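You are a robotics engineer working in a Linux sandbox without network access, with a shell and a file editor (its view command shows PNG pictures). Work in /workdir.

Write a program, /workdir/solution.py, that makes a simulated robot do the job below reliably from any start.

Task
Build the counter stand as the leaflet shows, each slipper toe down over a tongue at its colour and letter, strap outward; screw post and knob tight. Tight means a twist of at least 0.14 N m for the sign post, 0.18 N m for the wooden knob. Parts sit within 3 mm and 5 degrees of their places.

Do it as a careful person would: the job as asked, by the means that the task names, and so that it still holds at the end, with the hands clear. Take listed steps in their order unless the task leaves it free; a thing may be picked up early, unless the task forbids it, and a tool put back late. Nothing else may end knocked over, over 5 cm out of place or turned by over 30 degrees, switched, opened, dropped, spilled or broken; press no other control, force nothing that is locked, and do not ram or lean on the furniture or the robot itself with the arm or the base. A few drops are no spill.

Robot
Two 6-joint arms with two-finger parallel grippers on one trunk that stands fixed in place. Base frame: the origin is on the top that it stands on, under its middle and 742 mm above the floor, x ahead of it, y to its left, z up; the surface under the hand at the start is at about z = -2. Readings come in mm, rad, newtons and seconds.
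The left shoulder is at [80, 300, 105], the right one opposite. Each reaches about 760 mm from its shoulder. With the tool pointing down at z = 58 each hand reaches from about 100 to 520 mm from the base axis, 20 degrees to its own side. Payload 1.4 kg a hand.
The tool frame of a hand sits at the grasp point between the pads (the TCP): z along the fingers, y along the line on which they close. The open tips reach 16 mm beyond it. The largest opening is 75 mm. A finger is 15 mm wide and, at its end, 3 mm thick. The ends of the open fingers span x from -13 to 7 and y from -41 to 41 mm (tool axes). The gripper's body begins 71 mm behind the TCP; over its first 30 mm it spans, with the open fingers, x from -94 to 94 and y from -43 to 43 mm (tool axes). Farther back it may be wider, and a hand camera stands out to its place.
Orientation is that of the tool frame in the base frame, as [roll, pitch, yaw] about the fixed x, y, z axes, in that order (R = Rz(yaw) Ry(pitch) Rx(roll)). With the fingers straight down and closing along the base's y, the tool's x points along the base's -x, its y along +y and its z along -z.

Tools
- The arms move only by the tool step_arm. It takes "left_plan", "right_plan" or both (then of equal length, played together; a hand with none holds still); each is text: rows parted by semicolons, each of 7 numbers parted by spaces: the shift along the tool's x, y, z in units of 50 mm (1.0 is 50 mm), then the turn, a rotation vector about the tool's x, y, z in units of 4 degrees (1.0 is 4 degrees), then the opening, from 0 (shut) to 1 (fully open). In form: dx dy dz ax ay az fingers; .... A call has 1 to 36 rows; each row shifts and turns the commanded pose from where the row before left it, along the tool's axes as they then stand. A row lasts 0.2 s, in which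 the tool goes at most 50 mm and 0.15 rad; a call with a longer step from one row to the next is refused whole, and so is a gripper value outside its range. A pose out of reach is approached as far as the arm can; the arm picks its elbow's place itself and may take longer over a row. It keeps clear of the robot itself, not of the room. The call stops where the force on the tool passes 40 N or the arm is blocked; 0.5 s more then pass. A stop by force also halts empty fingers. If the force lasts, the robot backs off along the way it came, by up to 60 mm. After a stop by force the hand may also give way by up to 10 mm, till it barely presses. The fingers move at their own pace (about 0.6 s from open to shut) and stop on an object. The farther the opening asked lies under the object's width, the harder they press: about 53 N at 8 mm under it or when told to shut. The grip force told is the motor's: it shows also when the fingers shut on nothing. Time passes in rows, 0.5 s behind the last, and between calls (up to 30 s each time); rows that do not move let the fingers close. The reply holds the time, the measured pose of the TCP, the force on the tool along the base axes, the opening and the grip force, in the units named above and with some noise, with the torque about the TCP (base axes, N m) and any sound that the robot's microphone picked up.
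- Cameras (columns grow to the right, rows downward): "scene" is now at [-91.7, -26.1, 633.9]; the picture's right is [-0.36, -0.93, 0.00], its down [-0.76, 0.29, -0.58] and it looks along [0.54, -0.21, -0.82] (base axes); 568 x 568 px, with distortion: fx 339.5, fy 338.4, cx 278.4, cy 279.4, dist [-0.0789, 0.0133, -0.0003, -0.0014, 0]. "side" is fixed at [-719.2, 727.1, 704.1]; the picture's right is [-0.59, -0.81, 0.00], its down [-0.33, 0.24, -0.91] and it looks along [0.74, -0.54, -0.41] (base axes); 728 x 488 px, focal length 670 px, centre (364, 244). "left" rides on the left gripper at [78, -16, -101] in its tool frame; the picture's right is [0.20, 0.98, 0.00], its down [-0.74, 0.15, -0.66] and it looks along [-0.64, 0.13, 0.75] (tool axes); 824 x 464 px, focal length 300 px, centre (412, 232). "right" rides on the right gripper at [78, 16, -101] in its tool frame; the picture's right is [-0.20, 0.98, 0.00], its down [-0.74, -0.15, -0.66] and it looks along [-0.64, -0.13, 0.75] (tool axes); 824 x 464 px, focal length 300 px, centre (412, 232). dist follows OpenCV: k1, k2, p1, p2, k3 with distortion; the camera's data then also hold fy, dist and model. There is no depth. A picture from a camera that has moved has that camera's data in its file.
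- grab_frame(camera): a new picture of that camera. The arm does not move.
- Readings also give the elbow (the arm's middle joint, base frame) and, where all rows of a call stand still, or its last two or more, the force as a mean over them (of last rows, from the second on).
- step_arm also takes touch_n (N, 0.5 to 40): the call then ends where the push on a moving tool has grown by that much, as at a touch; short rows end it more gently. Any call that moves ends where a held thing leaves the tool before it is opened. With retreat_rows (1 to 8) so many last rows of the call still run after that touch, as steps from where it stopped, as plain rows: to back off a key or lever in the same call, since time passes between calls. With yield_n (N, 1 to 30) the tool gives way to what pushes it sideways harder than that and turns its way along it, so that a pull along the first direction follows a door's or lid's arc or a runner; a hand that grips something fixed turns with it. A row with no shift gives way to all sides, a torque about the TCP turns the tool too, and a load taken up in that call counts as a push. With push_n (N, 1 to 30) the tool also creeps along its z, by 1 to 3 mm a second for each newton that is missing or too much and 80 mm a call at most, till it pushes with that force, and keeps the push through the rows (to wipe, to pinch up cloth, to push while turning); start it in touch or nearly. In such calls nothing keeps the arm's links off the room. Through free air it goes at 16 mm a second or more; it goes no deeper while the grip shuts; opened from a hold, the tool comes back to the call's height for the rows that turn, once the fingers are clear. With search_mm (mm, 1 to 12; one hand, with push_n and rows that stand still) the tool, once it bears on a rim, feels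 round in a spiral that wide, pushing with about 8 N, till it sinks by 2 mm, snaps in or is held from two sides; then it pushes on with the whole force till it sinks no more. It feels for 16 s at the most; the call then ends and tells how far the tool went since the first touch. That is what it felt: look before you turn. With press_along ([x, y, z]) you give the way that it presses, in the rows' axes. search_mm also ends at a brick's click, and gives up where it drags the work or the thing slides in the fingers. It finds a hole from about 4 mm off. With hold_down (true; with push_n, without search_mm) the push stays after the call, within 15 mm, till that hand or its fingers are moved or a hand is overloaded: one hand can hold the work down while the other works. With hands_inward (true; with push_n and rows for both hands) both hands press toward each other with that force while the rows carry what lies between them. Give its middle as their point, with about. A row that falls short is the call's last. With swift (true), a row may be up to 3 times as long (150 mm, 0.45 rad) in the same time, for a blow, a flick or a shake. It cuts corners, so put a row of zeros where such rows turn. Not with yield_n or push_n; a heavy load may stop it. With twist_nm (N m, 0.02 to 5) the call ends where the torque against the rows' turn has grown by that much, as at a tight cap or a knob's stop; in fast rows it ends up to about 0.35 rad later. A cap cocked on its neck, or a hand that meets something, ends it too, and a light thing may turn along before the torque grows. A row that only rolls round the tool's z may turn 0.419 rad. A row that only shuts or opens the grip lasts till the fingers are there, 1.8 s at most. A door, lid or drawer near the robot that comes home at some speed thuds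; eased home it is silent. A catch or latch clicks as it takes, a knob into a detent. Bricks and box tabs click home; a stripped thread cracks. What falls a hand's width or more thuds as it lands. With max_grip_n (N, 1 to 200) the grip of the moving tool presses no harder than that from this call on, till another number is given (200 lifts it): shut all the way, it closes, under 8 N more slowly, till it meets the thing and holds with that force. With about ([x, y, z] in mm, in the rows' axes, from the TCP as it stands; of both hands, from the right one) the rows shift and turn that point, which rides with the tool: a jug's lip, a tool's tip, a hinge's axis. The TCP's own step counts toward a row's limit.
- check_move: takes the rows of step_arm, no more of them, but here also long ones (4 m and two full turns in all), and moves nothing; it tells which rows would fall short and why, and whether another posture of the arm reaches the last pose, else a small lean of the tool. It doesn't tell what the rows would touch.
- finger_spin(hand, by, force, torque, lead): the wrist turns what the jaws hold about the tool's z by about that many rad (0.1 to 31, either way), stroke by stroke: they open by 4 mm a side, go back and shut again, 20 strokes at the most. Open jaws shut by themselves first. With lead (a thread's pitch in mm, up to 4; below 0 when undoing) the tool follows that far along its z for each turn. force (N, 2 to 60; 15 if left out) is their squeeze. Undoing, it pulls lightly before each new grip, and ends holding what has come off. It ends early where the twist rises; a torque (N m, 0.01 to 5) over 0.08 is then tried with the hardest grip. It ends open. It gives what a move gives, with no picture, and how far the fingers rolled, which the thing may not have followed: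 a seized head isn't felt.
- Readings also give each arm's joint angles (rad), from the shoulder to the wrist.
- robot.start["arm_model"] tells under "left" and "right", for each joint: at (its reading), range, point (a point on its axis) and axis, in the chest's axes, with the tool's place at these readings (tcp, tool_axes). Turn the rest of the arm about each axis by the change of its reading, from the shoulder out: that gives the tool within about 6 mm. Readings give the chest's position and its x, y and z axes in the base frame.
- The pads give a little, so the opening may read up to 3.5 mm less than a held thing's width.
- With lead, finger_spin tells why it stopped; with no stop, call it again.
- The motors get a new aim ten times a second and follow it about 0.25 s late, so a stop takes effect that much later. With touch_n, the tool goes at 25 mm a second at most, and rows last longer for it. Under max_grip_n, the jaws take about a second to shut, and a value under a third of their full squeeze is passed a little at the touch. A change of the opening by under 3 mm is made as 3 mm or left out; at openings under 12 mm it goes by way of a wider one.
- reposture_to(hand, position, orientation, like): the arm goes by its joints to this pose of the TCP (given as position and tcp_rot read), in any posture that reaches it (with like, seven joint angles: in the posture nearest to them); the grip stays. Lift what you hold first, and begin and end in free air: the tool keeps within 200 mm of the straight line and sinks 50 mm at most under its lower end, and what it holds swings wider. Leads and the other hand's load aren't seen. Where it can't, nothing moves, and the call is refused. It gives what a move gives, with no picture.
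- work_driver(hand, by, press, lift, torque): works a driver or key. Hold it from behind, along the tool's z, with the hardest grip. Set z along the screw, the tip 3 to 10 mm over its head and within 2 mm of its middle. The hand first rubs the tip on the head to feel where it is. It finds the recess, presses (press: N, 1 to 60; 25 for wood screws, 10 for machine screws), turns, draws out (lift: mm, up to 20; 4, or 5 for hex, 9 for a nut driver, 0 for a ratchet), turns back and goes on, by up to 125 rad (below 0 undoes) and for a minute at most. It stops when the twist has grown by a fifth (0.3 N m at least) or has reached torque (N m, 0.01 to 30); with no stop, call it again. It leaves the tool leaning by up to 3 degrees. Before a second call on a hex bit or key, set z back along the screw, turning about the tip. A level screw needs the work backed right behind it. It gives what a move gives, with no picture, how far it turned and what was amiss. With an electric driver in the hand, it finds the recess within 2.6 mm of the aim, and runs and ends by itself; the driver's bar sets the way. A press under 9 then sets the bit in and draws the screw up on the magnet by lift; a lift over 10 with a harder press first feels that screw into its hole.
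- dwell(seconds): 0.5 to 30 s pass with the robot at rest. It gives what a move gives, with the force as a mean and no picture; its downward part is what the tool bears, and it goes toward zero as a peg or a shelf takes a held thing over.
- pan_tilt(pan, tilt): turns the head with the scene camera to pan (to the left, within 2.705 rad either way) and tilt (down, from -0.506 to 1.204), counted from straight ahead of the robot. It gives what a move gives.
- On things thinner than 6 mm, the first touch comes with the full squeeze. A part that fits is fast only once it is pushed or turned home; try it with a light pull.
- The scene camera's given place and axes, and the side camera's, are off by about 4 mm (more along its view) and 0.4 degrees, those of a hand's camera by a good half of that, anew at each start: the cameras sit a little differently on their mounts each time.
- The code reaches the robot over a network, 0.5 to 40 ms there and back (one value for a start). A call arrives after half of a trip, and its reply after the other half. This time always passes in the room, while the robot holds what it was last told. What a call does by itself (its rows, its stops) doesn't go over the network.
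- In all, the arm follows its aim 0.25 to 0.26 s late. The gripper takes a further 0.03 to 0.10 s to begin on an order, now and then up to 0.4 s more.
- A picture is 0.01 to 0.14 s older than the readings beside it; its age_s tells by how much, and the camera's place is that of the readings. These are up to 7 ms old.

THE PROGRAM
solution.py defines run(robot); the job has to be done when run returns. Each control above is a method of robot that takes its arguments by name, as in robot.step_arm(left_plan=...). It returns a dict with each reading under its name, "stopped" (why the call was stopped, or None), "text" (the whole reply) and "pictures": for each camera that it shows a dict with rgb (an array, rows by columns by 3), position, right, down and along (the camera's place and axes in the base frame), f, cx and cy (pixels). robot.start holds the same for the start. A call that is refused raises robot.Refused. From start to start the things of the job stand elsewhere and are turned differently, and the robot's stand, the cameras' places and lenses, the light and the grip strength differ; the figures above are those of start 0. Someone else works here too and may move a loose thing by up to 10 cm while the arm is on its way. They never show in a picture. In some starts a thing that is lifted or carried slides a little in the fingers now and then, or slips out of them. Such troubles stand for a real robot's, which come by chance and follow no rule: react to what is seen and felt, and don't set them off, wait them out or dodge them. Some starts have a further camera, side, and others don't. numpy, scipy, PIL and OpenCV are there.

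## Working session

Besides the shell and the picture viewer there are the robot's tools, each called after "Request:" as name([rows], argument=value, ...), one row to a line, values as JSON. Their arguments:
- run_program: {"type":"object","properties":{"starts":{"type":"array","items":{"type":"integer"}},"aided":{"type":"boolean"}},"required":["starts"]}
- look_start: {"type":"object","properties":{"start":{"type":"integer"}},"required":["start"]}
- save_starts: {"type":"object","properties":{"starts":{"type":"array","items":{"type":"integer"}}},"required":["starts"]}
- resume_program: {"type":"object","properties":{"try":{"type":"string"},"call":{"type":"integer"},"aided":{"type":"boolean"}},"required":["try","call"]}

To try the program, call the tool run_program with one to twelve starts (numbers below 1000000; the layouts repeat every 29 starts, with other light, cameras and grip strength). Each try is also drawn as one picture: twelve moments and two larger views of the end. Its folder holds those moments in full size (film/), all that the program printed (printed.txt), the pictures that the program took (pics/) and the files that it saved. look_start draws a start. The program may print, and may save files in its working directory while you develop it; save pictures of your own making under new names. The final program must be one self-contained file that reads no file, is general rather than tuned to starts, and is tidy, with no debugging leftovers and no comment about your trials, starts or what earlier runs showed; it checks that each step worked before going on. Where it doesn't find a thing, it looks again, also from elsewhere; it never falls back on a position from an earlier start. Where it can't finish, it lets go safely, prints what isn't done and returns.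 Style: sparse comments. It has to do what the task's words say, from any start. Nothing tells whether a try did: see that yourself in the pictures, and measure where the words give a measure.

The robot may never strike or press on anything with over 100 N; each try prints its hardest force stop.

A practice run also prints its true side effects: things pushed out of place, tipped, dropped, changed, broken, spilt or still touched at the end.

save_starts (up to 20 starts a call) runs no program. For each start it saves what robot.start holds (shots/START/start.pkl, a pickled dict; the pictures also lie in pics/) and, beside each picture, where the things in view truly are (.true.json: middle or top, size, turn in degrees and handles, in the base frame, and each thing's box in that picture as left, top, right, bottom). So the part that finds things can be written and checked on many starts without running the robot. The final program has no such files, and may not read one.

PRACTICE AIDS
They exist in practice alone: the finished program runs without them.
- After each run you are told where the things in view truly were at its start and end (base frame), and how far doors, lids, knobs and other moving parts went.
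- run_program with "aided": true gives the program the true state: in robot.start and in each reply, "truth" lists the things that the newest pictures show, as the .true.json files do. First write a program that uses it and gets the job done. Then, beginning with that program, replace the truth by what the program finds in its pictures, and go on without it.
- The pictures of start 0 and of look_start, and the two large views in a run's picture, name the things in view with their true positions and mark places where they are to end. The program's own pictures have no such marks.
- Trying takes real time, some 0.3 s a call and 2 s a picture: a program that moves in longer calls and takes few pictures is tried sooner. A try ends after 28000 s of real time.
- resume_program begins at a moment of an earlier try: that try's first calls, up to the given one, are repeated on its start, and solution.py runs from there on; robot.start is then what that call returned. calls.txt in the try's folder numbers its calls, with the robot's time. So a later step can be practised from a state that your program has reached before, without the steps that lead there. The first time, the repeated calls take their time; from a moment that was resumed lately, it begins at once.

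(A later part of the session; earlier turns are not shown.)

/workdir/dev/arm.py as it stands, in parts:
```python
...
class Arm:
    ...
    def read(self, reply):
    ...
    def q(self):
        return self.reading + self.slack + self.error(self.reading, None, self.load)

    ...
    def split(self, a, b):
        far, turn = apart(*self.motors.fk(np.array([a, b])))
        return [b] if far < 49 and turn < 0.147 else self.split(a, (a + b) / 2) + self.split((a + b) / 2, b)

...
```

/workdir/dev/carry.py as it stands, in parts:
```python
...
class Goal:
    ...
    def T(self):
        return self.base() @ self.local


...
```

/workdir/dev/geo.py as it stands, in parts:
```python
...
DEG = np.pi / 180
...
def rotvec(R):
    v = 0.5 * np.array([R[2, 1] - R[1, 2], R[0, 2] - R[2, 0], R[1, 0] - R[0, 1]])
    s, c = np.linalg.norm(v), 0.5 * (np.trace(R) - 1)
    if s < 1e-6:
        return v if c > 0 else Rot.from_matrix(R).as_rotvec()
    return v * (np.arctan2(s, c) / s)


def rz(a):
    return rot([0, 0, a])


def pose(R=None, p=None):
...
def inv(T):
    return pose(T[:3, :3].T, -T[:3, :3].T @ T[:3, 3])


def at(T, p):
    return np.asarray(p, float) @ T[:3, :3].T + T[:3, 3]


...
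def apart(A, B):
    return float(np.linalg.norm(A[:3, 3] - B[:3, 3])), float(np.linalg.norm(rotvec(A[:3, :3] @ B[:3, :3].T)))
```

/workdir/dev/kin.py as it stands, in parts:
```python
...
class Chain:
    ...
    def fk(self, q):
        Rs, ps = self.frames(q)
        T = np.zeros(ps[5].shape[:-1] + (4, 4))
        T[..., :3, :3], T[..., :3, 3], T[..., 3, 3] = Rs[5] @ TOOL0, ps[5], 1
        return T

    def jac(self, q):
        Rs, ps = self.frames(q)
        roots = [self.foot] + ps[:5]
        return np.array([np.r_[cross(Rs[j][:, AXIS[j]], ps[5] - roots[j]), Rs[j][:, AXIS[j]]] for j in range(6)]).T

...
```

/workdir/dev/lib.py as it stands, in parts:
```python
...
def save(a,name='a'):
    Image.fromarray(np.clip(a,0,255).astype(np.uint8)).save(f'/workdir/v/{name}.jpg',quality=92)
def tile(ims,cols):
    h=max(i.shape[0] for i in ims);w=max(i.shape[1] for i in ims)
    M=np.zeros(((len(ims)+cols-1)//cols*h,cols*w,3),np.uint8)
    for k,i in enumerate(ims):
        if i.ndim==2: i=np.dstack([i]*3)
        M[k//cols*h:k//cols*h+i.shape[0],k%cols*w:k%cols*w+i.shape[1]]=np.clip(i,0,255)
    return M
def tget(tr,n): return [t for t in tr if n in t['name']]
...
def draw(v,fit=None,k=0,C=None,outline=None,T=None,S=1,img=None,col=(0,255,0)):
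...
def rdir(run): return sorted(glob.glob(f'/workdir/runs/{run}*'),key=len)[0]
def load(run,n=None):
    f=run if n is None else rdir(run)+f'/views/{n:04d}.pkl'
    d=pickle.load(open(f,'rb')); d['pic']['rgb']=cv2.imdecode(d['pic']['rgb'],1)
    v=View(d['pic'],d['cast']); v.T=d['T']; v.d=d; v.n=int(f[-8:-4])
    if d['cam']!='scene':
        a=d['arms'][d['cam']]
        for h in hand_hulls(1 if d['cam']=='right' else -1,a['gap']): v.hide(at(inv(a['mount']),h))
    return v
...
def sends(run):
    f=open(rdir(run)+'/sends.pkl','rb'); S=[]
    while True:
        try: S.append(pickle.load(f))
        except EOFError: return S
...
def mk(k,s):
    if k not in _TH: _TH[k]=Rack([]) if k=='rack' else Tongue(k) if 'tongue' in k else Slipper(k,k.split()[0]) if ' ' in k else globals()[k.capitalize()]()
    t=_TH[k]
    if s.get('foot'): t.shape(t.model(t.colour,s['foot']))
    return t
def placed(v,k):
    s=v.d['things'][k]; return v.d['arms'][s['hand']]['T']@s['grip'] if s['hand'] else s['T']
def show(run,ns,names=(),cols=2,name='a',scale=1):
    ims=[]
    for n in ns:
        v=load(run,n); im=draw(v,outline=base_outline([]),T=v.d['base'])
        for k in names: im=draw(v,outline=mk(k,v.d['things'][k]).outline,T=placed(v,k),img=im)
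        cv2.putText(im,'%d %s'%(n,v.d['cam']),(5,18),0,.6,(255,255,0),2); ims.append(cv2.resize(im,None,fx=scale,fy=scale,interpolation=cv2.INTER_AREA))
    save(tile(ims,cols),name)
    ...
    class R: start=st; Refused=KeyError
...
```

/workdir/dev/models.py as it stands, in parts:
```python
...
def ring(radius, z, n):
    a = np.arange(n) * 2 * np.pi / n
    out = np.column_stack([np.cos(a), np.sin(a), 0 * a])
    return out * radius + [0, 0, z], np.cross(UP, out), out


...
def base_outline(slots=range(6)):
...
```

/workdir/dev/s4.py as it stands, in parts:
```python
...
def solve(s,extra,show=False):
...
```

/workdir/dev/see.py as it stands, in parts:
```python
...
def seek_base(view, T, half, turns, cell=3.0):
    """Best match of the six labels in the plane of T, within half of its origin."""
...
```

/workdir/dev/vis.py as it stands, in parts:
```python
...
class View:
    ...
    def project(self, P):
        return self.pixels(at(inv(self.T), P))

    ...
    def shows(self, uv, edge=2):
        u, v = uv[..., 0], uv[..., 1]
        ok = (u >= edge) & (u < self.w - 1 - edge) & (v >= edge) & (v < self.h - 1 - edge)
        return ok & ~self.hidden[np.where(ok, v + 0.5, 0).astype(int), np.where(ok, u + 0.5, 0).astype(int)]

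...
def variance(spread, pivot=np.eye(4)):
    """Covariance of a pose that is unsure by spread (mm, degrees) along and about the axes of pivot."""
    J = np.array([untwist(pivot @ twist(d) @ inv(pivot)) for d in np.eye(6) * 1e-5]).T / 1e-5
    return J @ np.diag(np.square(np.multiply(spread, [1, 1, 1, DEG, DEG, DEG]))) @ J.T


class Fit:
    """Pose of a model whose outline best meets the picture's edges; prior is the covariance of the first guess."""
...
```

View /workdir/v/a.jpg

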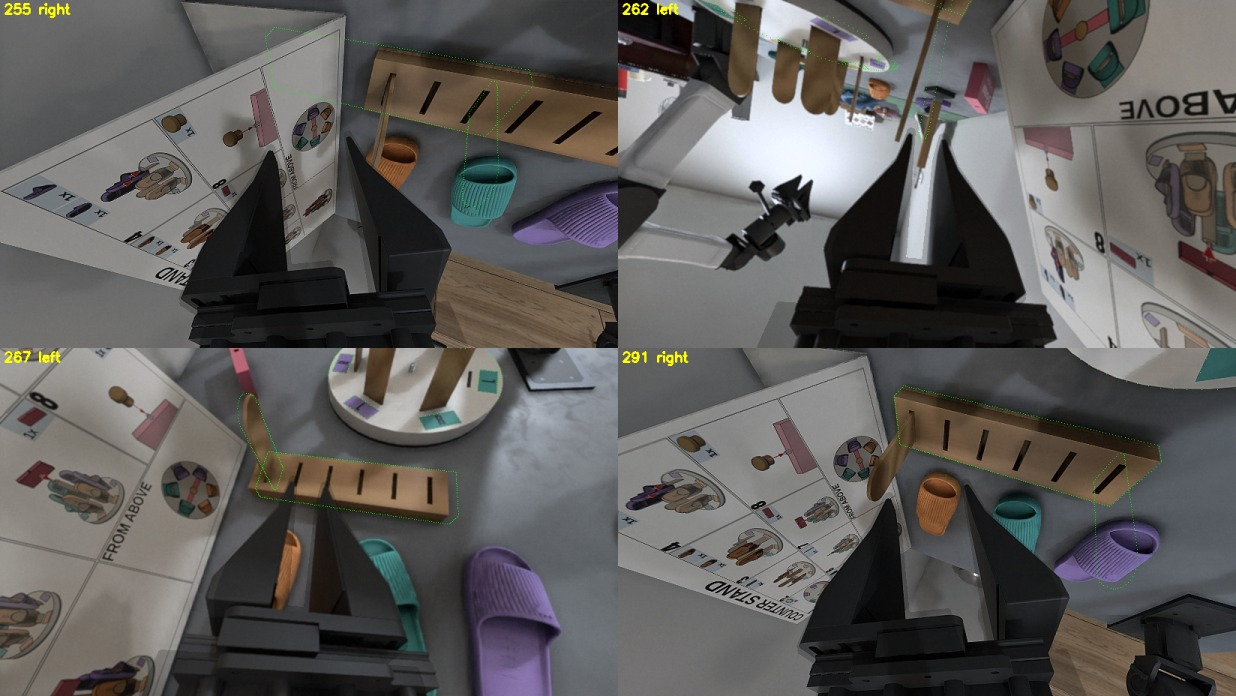

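```bash
cd /workdir/dev; grep " base left" ../runs/028_start20/log.txt | awk '$5>10' | cut -c1-100 | sed 's/  */ /g; s/base left//' | awk '$1<730' | tr '\n' ';' | cut -c1-3800
```

```text
 81.1  True 253 0.99 [-0.04 -0.07 0.02 0.03 0.00 -0.01 -0.04] 10.11; 89.8  True 286 0.98 [-0.01 -0.08 -0.03 -0.01 0.00 -0.00 -0.03] 2.75; 93.3  True 231 0.98 [-0.04 -0.04 0.04 0.02 -0.02 -0.02 -0.03] 2.59; 101.0  True 263 0.98 [-0.12 -0.13 0.08 0.02 0.04 0.00 0.04] 5.28; 103.7  True 248 0.98 [-0.01 -0.09 0.06 0.05 0.05 0.01 -0.02] 7.70; 110.8  True 237 0.99 [0.02 -0.01 0.06 0.03 0.02 -0.01 -0.08] 2.55; 122.1  True 261 0.92 [0.06 0.37 0.78 0.04 0.28 0.21 -0.01] 5.21; 131.5  True 256 0.97 [-0.9 1.1 -2.0 0.2 -0.1 0.0 0.0] 8.04; 134.6  False 15 0.99 [1.0 1.1 -0.0 -0.0 -0.0 0.0 0.1] 8.04; 197.0  True 116 0.99 [-1.4 -0.7 -0.0 -0.0 -0.1 -0.1 0.0] 5.33; 199.0  True 105 0.99 [-0.37 0.04 0.07 0.02 -0.11 -0.01 -0.00] 1.53; 218.1  True 87 0.99 [-0.21 0.03 0.08 -0.00 -0.08 0.02 0.01] 0.82; 258.7  True 134 0.97 [-1.0 -0.5 0.0 0.0 0.1 -0.1 0.0] 2.81; 260.8  True 134 0.97 [-0.17 -0.02 0.05 0.04 0.05 -0.06 0.07] 0.99; 279.8  True 116 0.97 [-0.02 0.01 -0.08 -0.00 0.04 -0.08 0.10] 0.65; 288.6  True 49 0.96 [0.81 0.56 1.01 -0.01 -0.11 0.06 0.07] 2.68; 333.7  True 36 0.99 [0.07 0.36 -0.04 -0.02 0.01 0.03 0.01] 0.45; 361.3  True 124 0.96 [-0.55 0.20 -0.43 -0.01 0.01 -0.10 -0.01] 1.27; 363.4  True 132 0.95 [0.05 0.34 -0.36 0.01 -0.03 -0.08 0.01] 1.52; 382.3  True 166 0.94 [-0.28 0.62 -0.78 0.11 -0.01 -0.12 0.01] 3.26; 389.5  False 130 0.70 [0.01 0.24 -0.01 0.06 -0.01 0.01 0.04] 67.07; 407.6  True 28 0.96 [0.15 0.28 0.20 -0.10 -0.01 0.05 -0.00] 0.81; 409.9  True 33 0.97 [0.08 -0.11 0.10 -0.08 -0.02 0.01 0.03] 0.41; 423.7  True 59 0.99 [0.46 0.23 0.21 -0.12 0.01 0.07 0.08] 1.82; 454.6  False 90 0.75 [0.01 0.58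 0.10 0.02 -0.01 -0.04 -0.00] 470.32; 463.5  True 137 0.96 [-0.20 0.73 0.28 -0.07 0.13 0.16 -0.08] 4.34; 471.0  True 147 0.92 [0.08 0.47 0.47 -0.06 -0.14 0.01 -0.07] 2.06; 487.9  True 59 1.00 [0.7 0.4 1.7 -0.1 -0.2 -0.0 0.0] 4.40; 529.2  True 143 0.94 [-0.70 0.11 -0.11 -0.01 -0.03 0.00 -0.08] 1.35; 579.0  True 106 0.92 [-0.2 1.1 -0.3 0.1 -0.0 -0.0 -0.1] 2.04; 622.5  True 152 0.98 [2.7 1.4 0.4 -0.0 -0.2 0.1 -0.1] 19.21; 638.2  True 142 0.98 [0.9 0.8 1.0 -0.0 0.1 0.1 -0.1] 3.66; 645.2  True 115 0.80 [-3.1 -0.9 2.3 -0.0 -0.2 -0.1 0.0] 34.38; 654.0  True 150 0.95 [1.2 1.3 0.1 -0.0 -0.1 0.1 -0.1] 6.33; 662.2  True 135 0.84 [0.00 0.05 0.02 0.00 -0.01 0.01 -0.01] 20.41; 669.0  True 109 0.94 [3.0 1.0 -1.5 -0.0 0.0 0.1 -0.1] 2.97; 681.4  True 104 0.94 [0.69 0.32 -0.48 0.02 -0.05 0.05 -0.08] 0.44; 708.4  True 148 0.95 [0.41 0.40 0.66 -0.04 0.00 0.12 -0.08] 0.68; 728.9  True 83 0.91 [-1.4 -0.1 -1.0 0.0 -0.0 -0.1 0.0] 1.02;
```

```bash
cd /workdir/dev; grep -B1 " base left False 130\| base left True 115 0.80\| base left True 152" ../runs/028_start20/log.txt | grep pic; cat > q.py <<'E'
from lib import *
ch=Chain('left')
for n in (262,224,225,226,227,267,272):
    try: v=load('028_start20',n)
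    except Exception: continue
    if v.d['cam']!='left': continue
    B=v.d['base']; g=seek_base(v,B,110,[0])[1]
    g=Fit(base_outline([]),v,g,variance([15,15,15,4,4,4]),12).T
    f=Fit(base_outline([]),v,g,variance([5,5,5,1,1,1]),4)
    C=B@inv(f.T)@v.T
    a=v.d['arms']['left']; Tt=C@inv(a['mount'])
    e=np.r_[Tt[:3,3]-a['T'][:3,3],rotvec(Tt[:3,:3]@a['T'][:3,:3].T)]
    print(n,'met %d share %.2f'%(f.met,f.share),'q',a['q'],'tcp',a['T'][:3,3],'cam',v.T[:3,3],'\n  err',e*[1,1,1,1e3,1e3,1e3],'dq',np.linalg.solve(ch.jac(a['q']),e)*1e3, 'sd',np.sqrt(np.diag(np.linalg.inv(f.info)))*[1,1,1,1e3,1e3,1e3])
    if n==262: save(draw(v,f,outline=base_outline([]),T=B))
E
python3 q.py
```

```text
 389.5   pic 225 left the tongue at orange R
 622.5   pic 363 left the tongue at teal L
 645.2   pic 378 left the tongue at teal L
262 met 101 share 0.57 q [-0.36  0.95  0.64  1.31 -1.03  1.19] tcp [495.08   7.57 129.99] cam [499.9  131.37 115.43] 
  err [13.72  0.61 -5.69  4.36 10.9   3.12] dq [  10.61  136.26 -234.57  122.37   -1.54   14.34] sd [0.28 1.8  0.35 2.59 1.97 5.15]
225 met 120 share 0.60 q [-0.36  0.75  0.98  1.15 -1.04  1.2 ] tcp [468.53  15.14 132.64] cam [474.67 138.74 117.2 ] 
  err [ 4.91  0.07 -2.86  2.96  6.36  1.7 ] dq [  3.62  32.11 -45.18  23.42   0.03   3.9 ] sd [0.27 1.06 0.24 2.26 1.7  4.6 ]
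267 met 119 share 0.96 q [-0.13  0.35  1.95  0.4  -1.1  -1.77] tcp [420.66  82.31 142.09] cam [407.41 139.94 251.93] 
  err [ 0.73 -1.34  0.37  1.   -2.6  -3.64] dq [-3.24  3.76 -7.64  3.25  1.04  2.03] sd [0.17 0.61 0.34 3.87 2.22 2.89]
272 met 146 share 0.69 q [-0.58 -0.04  1.97  0.75 -0.76  0.98] tcp [288.85  41.18 133.63] cam [295.02 165.58 140.11] 
  err [-0.01 -0.6  -0.04  1.69  2.17  0.03] dq [-1.82  2.95 -3.37  1.66  1.01 -2.18] sd [0.26 0.76 0.28 2.32 1.89 3.74]
```

View /workdir/v/a.jpg

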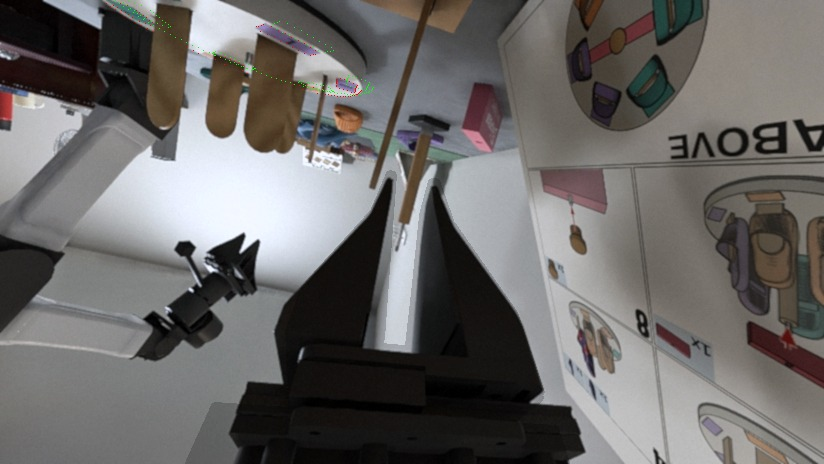

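```bash
cd /workdir/dev; cat > q.py <<'E'
from lib import *
ims=[]
for n in (262,225):
    v=load('028_start20',n); im=draw(v,outline=base_outline([]),T=v.d['base'],S=3)
    for k in ['post','sign']+['tongue %d'%i for i in range(1,7)]: im=draw(v,outline=mk(k,v.d['things'][k]).outline,T=placed(v,k),img=im,S=3)
    ims.append(im[:640,330:1560])
    a=v.d['arms']['left']
    print(n,'told cam',v.told[:3,3],'model cam',v.T[:3,3],'age',v.d['pic'].get('age_s'))
save(cv2.resize(tile(ims,1),None,fx=.75,fy=.75,interpolation=cv2.INTER_AREA))
S=sends('028_start20'); ch=Chain('left')
for s in S:
    if s['n'] in (258,259,260,222,223) and s['arm']=='left': print(s['n'],s['reading'],s['aim'],ch.fk(s['reading'])[:3,3]); print('\n'.join(l for l in s['text'].split('\n') if l.startswith('left') or l.startswith('chest')))
E
python3 q.py
```

```text
262 told cam [481.5 152.2 115.3] model cam [499.9  131.37 115.43] age 0.098
225 told cam [457.4 161.  115.5] model cam [474.67 138.74 117.2 ] age 0.086
222 [-0.33  0.74  0.98  1.24 -1.03  1.14] [-0.33  0.76  0.97  1.26 -1.04  1.16] [460.42  34.01 128.01]
left_position: [460.4, 34.0, 128.0]
left_tcp_rot: [-2.78, 1.0, 1.768]
left_contact_force: [-4.7, 0.7, -0.7]
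left_torque: [0.04, -0.05, 0.06]
left_finger_gap: 15.9
left_finger_force: 0.0
left_joint angles: [0.33, 0.74, 0.0, 0.984, 1.244, 0.539, -1.145]
left_elbow: [246.9, 236.0, 300.1]
left joints allow a turn about the tool's z of: [0.873, -3.316]
chest position: [-0.2, -0.2, 105.1]
chest axes: [[1.0, 0.0, 0.0], [0.0, 1.0, 0.0], [0.0, 0.0, 1.0]]
259 [-0.33  0.94  0.64  1.4  -1.03  1.13] [-0.33  0.96  0.61  1.43 -1.04  1.15] [484.94  25.21 126.63]
left_position: [484.9, 25.2, 126.6]
left_tcp_rot: [-2.754, 0.989, 1.794]
left_contact_force: [2.7, -1.0, 2.0]
left_torque: [0.08, 0.01, -0.01]
left_finger_gap: 17.1
left_finger_force: 0.0
left_joint angles: [0.33, 0.935, 0.0, 0.639, 1.403, 0.541, -1.134]
left_elbow: [280.0, 225.1, 262.0]
left joints allow a turn about the tool's z of: [0.873, -0.349]
chest position: [-0.2, -0.2, 105.1]
chest axes: [[1.0, 0.0, 0.0], [0.0, 1.0, 0.0], [0.0, 0.0, 1.0]]
```

View /workdir/v/a.jpg

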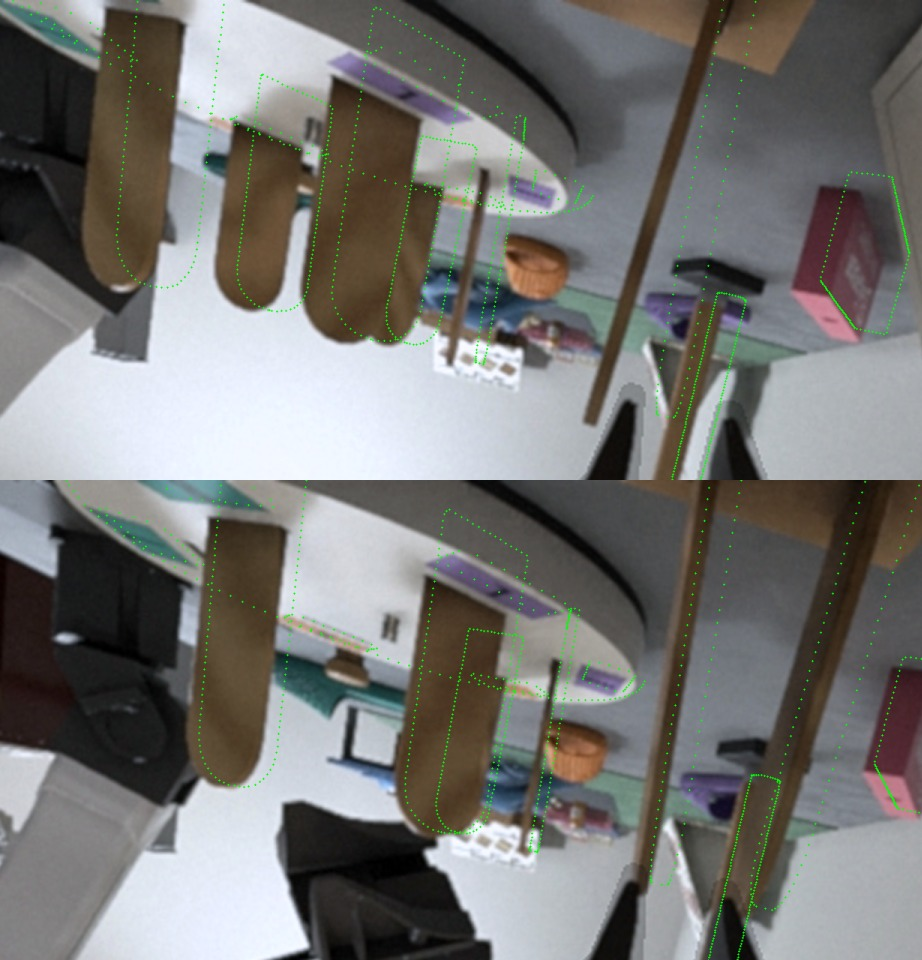

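```bash
cd /workdir/dev; cat > q2.py <<'E'
from lib import *
for r in sorted(glob.glob('/workdir/runs/02[68]_*')):
    lastq={}
    for fn in sorted(glob.glob(r+'/views/*.pkl')):
        d=pickle.load(open(fn,'rb'))
        if d['cam']=='scene' or 'looking' in d['tag'] and int(fn[-8:-4])<70: continue
        a=d['arms'][d['cam']]; q=a['q']
        same=d['cam'] in lastq and np.abs(lastq[d['cam']]-q).max()<.3; lastq[d['cam']]=q
        if q[2]>1.1 or same: continue
        v=load(fn); B=d['base']
        if v.shows(v.project(at(B,ring(100,0,12)[0]))).mean()<.4: continue
        g=Fit(base_outline([]),v,B,variance([15,15,15,4,4,4]),14).T
        f=Fit(base_outline([]),v,g,variance([5,5,5,1,1,1]),4)
        if f.met<70: continue
        Tt=B@inv(f.T)@v.T@inv(a['mount']); R=rz(q[0])
        print(r[-11:],fn[-8:-4],d['cam'][0],'%3d'%f.met,q,'rad/tan/z',np.round(R.T@(Tt[:3,3]-a['T'][:3,3]),1),'rot',np.round(R.T@rotvec(Tt[:3,:3]@a['T'][:3,:3].T)*1e3))
E
python3 q2.py | sed 's/  */ /g' | head -70
```

```text
026_start18 0389 l 85 [ 0.4 0.87 0.88 1.46 -0.16 1.94] rad/tan/z [ 0.3 -0.5 0.6] rot [-1. -2. -1.]
026_start18 0781 r 90 [0.33 0.93 1.02 0.69 1.24 1.61] rad/tan/z [ 0.3 0.2 -0.7] rot [ 3. -1. -0.]
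/026_start2 0145 l 88 [-0.43 0.95 0.7 1.14 -0.51 0.08] rad/tan/z [-0.4 0.5 0.7] rot [3. 3. 1.]
/026_start2 0339 r 86 [-0.2 0.94 0.76 1.51 0.17 -1.83] rad/tan/z [-2.7 0.2 -0.6] rot [-0. -0. -1.]
/026_start3 0539 l 88 [-0.85 0.59 0.73 1.18 -0.28 1.68] rad/tan/z [-0.2 0.4 0.1] rot [1. 0. 1.]
/026_start4 0598 l 70 [-0.43 0.69 0.93 1.01 -1.03 -1.35] rad/tan/z [ 0.9 1.8 -0.1] rot [-0. -0. 2.]
/026_start4 0732 l 84 [-0.39 0.83 0.91 0.91 -1.01 -1.39] rad/tan/z [ 0.3 0.1 -0.3] rot [1. 1. 1.]
/026_start6 0511 r 104 [0.15 0.78 1. 1.34 0.93 1.83] rad/tan/z [-0.1 0.2 -0.9] rot [-1. 1. 2.]
/026_start9 0233 r 146 [ 0.25 0.71 1.07 1.34 1.15 -1.59] rad/tan/z [-4.9 -1. -1.2] rot [ -1. 1. -11.]
028_start20 0225 l 120 [-0.36 0.75 0.98 1.15 -1.04 1.2 ] rad/tan/z [ 4.6 1.8 -2.9] rot [0. 7. 2.]
028_start20 0262 l 102 [-0.36 0.95 0.64 1.31 -1.03 1.19] rad/tan/z [12.5 5.2 -5.8] rot [ 0. 12. 4.]
028_start20 0378 l 114 [-0.31 0.71 1.07 0.98 -1. 1.1 ] rad/tan/z [ 3. 1.4 -2.5] rot [1. 5. 2.]
028_start20 0388 l 144 [-0.44 0.89 0.65 1.3 -0.65 1.1 ] rad/tan/z [10. 5.8 -4.7] rot [ 1. 10. 5.]
028_start20 0393 l 94 [-0.67 0.53 0.98 1.33 -0.14 1.09] rad/tan/z [-1.1 -2.1 0.6] rot [-2. -0. -5.]
028_start20 0403 l 88 [-0.6 0.49 0.99 1.24 -0.17 1.13] rad/tan/z [ 0.4 -0.7 -0.4] rot [-2. 2. -2.]
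028_start39 0145 l 136 [-0.87 0.95 0.9 0.39 -0.04 1.73] rad/tan/z [1.1 0.3 1.6] rot [ 3. -4. -6.]
028_start39 0205 l 102 [-0.65 0.93 0.7 1.04 -0.87 1.3 ] rad/tan/z [-2.4 4.8 -2.5] rot [1. 3. 3.]
028_start39 0226 l 150 [-1.33 0.67 1.08 1.48 0.97 -1.67] rad/tan/z [1.6 2.2 1.1] rot [ 2. -0. -11.]
028_start39 0448 l 114 [-0.32 0.67 1.01 1.41 -0.79 -1.34] rad/tan/z [ 1.5 -0.2 -2. ] rot [-2. -7. -5.]
/028_start4 1330 l 107 [-0.46 0.49 0.99 1.41 -0.91 -0.37] rad/tan/z [-0.6 1.4 -0.1] rot [-0. -1. 15.]
028_start44 0175 l 97 [-0.15 0.73 0.8 1.15 -0.2 0.36] rad/tan/z [-0.4 0.1 0.5] rot [2. 0. 3.]
028_start44 0176 r 190 [0.15 1.21 0.61 1.48 1.47 1.56] rad/tan/z [-14.8 11. -3.4] rot [ 1. 6. 11.]
028_start51 0297 r 147 [0.73 0.34 0.93 1.32 0.75 0.52] rad/tan/z [ 0.3 0.1 -0.1] rot [-4. -1. -2.]
028_start51 0578 r 73 [0.41 0.35 1.07 0.78 0.74 1.71] rad/tan/z [-0.2 -0.6 -1.2] rot [ 3. -0. -1.]
```

```bash
cd /workdir/dev; cat > q2.py <<'E'
from lib import *
for r,cam in (('028_start20','left'),('028_start44','right')):
    rows=[]; lastq=None; B0=None; ch=Chain(cam)
    for fn in sorted(glob.glob(rdir(r)+'/views/*.pkl')):
        d=pickle.load(open(fn,'rb'))
        if B0 is None and d['truth'] and tget(d['truth'],'base'): t=tget(d['truth'],'base')[0]; B0=pose(rz(t['yaw']*DEG),[*t['centre'][:2],t['foot_top_z'][0]+28])
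        if d['cam']!=cam or int(fn[-8:-4])<70: continue
        a=d['arms'][cam]; q=a['q']
        same=lastq is not None and np.abs(lastq-q).max()<.3; lastq=q
        if same: continue
        v=load(fn); B=d['base']; X=B0@inv(B)
        told=v.told@inv(pose(p=[0,0,0])); 
        if v.shows(v.project(at(B,ring(100,0,12)[0]))).mean()<.4: continue
        g=Fit(base_outline([]),v,B,variance([15,15,15,4,4,4]),14).T
        f=Fit(base_outline([]),v,g,variance([5,5,5,1,1,1]),4)
        if f.met<85: continue
        Tt=X@B@inv(f.T)@v.T@inv(a['mount']); Tm=X@a['T']
        st=pickle.load(open('/workdir/shots/0/start.pkl','rb')) if not rows else st
        M=inv(pose(Rot.from_euler('xyz',st[cam+'_tcp_rot']).as_matrix(),st[cam+'_position']))@View(st['pictures'][cam]).told if not rows else M
        T0=v.told@inv(M)
        rows.append((np.linalg.norm(Tm[:3,3]-T0[:3,3]),fn[-8:-4],T0[:3,3].round(),(Tm[:3,3]-T0[:3,3]).round(),(Tt[:3,3]-T0[:3,3]).round(),round(apart(T0,Tm)[1]*1e3),round(apart(T0,Tt)[1]*1e3)))
    rows.sort(key=lambda x:-x[0]); print(r,len(rows))
    for x in rows[:12]+rows[12::6]: print(' %.0f'%x[0],*x[1:])
E
python3 q2.py | sed 's/  */ /g'
```

```text
028_start20 19
 24 0205 [ 273. -115. 122.] [-15. -13. 13.] [-15. -13. 14.] 115 114
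 22 0070 [406. 87. 138.] [-22. 1. 1.] [-22. 0. 0.] 155 161
 22 0116 [ 351. -128. 96.] [-15. -10. 12.] [-14. -10. 13.] 95 90
 22 0267 [423. 95. 134.] [-20. 0. 9.] [-19. -1. 10.] 148 151
 21 0418 [467. 127. 173.] [-21. 4. 1.] [-20. 3. 0.] 153 153
 21 0383 [404. 100. 127.] [-21. 1. 4.] [-21. -0. 3.] 154 153
 21 0363 [472. 112. 188.] [-21. 3. 2.] [-22. 1. 1.] 157 152
 20 0373 [383. 127. 149.] [-19. 2. -2.] [-20. 1. -2.] 158 160
 19 0339 [450. 81. 166.] [-6. -7. 17.] [-7. -8. 16.] 119 118
 16 0403 [439. 72. 185.] [ -6. -11. 10.] [ -6. -12. 10.] 114 114
 15 0308 [283. 48. 110.] [ -6. -11. 9.] [ -5. -11. 9.] 131 131
 14 0272 [279. 58. 126.] [-6. -9. 9.] [-6. -9. 9.] 139 137
 13 0393 [407. 57. 167.] [ -4. -11. 7.] [ -6. -12. 7.] 111 113
 6 0262 [485. 25. 127.] [-4. -3. 4.] [ 9. -2. -2.] 145 133
028_start44 7
 30 0145 [592. 41. 129.] [ 14. -7. -26.] [ 15. -8. -24.] 136 133
 26 0131 [343. -8. 140.] [ 5. -13. -22.] [ 5. -11. -22.] 90 91
 20 0176 [535. -44. 157.] [18. -7. -3.] [ 2. 1. -6.] 134 139
 12 0460 [306. -14. 244.] [ 6. -8. -6.] [ 7. -8. -7.] 121 121
 8 0086 [187. -71. 129.] [ 5. -7. 0.] [ 5. -6. -1.] 126 127
 5 0457 [ 346. -123. 270.] [ 2. -4. -4.] [ 3. -4. -3.] 117 122
 1 0089 [ 349. -198. 129.] [-0. 1. -0.] [-1. 2. 0.] 122 122
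```

```bash
cd /workdir/dev; python3 - <<'E'
s=open('q2.py').read()
a=s.index("        st=pickle"); b=s.index("        rows.append")
s=s[:a]+"        T0=ch.fk([x for x in S if x['arm']==cam and x['n']<int(fn[-8:-4])][-1]['reading'])\n"+s[b:]
s=s.replace("ch=Chain(cam)","ch=Chain(cam); S=sends(r)").replace("rows[:12]+rows[12::6]","rows").replace("max()<.3","max()<.1").replace("round(apart(T0,Tm)[1]*1e3),round(apart(T0,Tt)[1]*1e3)","(rotvec(Tm[:3,:3]@T0[:3,:3].T)*1e3).round(),(rotvec(Tt[:3,:3]@T0[:3,:3].T)*1e3).round()")
open('q2.py','w').write(s)
E
python3 q2.py | sed 's/  */ /g; s/\.//g'
```

```text
028_start20 20
 24 0205 [ 273 -114 122] [-15 -13 13] [-15 -14 14] [-58 -90 -44] [-57 -91 -41]
 24 0217 [262 -70 118] [-15 -13 14] [-15 -13 14] [-56 -95 -44] [-58 -94 -41]
 22 0116 [ 351 -128 96] [-15 -11 13] [-14 -11 13] [-36 -78 -46] [-33 -75 -42]
 21 0070 [405 87 138] [-21 1 1] [-21 0 0] [ -21 -155 -10] [ -24 -160 -14]
 21 0267 [422 94 134] [-19 0 9] [-18 -1 9] [ -6 -147 -25] [ -6 -150 -29]
 21 0418 [466 127 173] [-21 4 0] [-20 3 -0] [ -5 -154 -7] [ -4 -154 -10]
 21 0363 [472 112 188] [-20 3 2] [-21 1 1] [ -8 -157 -8] [ -8 -152 -12]
 20 0383 [404 100 127] [-20 2 3] [-21 0 3] [ -14 -154 -12] [ -14 -153 -14]
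 20 0339 [450 81 166] [-7 -8 17] [-7 -9 16] [ -22 -108 -45] [ -24 -106 -44]
 19 0373 [383 127 149] [-19 1 -2] [-19 0 -2] [ -13 -158 -18] [ -12 -159 -21]
 16 0403 [439 72 185] [ -7 -11 10] [ -7 -12 10] [-33 -96 -52] [-34 -94 -54]
 16 0308 [284 48 109] [ -6 -11 9] [ -6 -11 9] [ -58 -111 -41] [ -58 -111 -41]
 15 0272 [279 58 125] [-6 -9 10] [ -6 -10 10] [ -54 -124 -35] [ -53 -122 -35]
 14 0393 [407 58 167] [ -4 -11 7] [ -6 -12 7] [-46 -89 -49] [-48 -88 -53]
 14 0147 [378 -52 143] [-8 -8 7] [-7 -8 7] [ -49 -113 -41] [ -50 -115 -37]
 10 0378 [488 50 125] [-5 -2 8] [-2 -2 6] [ -30 -139 -26] [ -28 -135 -24]
 10 0225 [460 34 128] [-6 -5 6] [-1 -5 3] [ -40 -140 -29] [ -37 -134 -27]
 9 0388 [486 40 115] [-3 -6 7] [ 9 -5 2] [ -39 -122 -41] [ -34 -112 -37]
 7 0262 [485 25 127] [-5 -3 5] [ 9 -2 -1] [ -40 -138 -24] [ -36 -127 -21]
 6 0076 [246 167 121] [-5 -2 -4] [-4 -4 -3] [ -39 -119 -47] [ -43 -117 -47]
028_start44 8
 30 0145 [592 41 128] [ 15 -7 -25] [ 15 -8 -24] [-31 132 9] [-31 129 2]
 26 0131 [343 -8 140] [ 6 -13 -22] [ 5 -12 -22] [-42 76 -22] [-41 77 -24]
 26 0139 [306 -33 171] [ 7 -14 -21] [ 7 -13 -22] [-44 70 -26] [-44 72 -27]
 20 0176 [535 -44 156] [18 -7 -2] [ 2 1 -6] [-16 133 -20] [-17 139 -9]
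 12 0460 [307 -13 243] [ 6 -9 -6] [ 7 -8 -6] [-43 105 -49] [-42 102 -55]
 9 0086 [187 -70 130] [ 5 -8 -0] [ 5 -6 -1] [-50 110 -44] [-47 110 -50]
 6 0457 [ 346 -123 271] [ 2 -4 -4] [ 3 -4 -3] [ 1 110 -46] [ 0 112 -51]
 1 0089 [ 350 -197 129] [-0 0 -0] [-1 2 0] [ 24 111 -45] [ 23 110 -49]
```

```bash
cd /workdir/dev; awk '$1>=697 && $1<=765' ../runs/028_start44/log.txt | grep "pic\|seek purple slipper 1" | cut -c1-100 | sed 's/the slipper.*//' | tr '\n' ';' | sed 's/  */ /g'; cat > q.py <<'E'
from lib import *
ns=[int(f[-8:-4]) for f in sorted(glob.glob(rdir('028_start44')+'/views/04[0-3]*.pkl')) if load(f).d['cam']!='scene'][:4]
show('028_start44',ns,['purple slipper 1'],scale=.7)
for n in ns: print(n,[t for t in tget(load('028_start44',n).d['truth'],'purple left')])
E
python3 q.py
```

```text
 697.9 pic 398 scene ; 697.9 seek purple slipper 1; 725.9 pic 405 scene ; 725.9 seek purple slipper 1 0.27/0.51 0.30/0.59 0.31/0.76 0.25/0.61; 733.3 pic 408 right ; 733.3 seek purple slipper 1 0.02/0.13 0.07/0.36; 737.0 pic 411 right ; 737.0 seek purple slipper 1 0.07/0.22 0.03/0.09 0.04/0.10 0.03/0.15; 744.6 pic 414 right ; 744.6 seek purple slipper 1 0.23/0.30 0.21/0.29 0.11/0.18 0.11/0.19; 751.0 pic 417 right ; 751.0 seek purple slipper 1 0.05/0.21 0.02/0.08; 753.7 pic 420 right ; 753.7 seek purple slipper 1 0.08/0.21 0.04/0.08 0.04/0.16; 759.4 pic 423 right ; 759.4 seek purple slipper 1 0.19/0.24 0.13/0.17 0.07/0.10 0.09/0.15;408 [{'name': 'small purple left-foot slipper', 'centre': [559.0, -209.0, 25.0], 'size': [64.0, 161.0, 48.0], 'yaw': -71.0, 'tilt': 90, 'foot_top_z': [-13.0, 62.0]}]
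411 [{'name': 'small purple left-foot slipper', 'centre': [559.0, -209.0, 25.0], 'size': [64.0, 161.0, 48.0], 'yaw': -71.0, 'tilt': 90, 'foot_top_z': [-13.0, 62.0]}]
414 [{'name': 'small purple left-foot slipper', 'centre': [559.0, -209.0, 25.0], 'size': [64.0, 161.0, 48.0], 'yaw': -71.0, 'tilt': 90, 'foot_top_z': [-13.0, 62.0]}]
417 [{'name': 'small purple left-foot slipper', 'centre': [559.0, -209.0, 25.0], 'size': [64.0, 161.0, 48.0], 'yaw': -71.0, 'tilt': 90, 'foot_top_z': [-13.0, 62.0]}]
```

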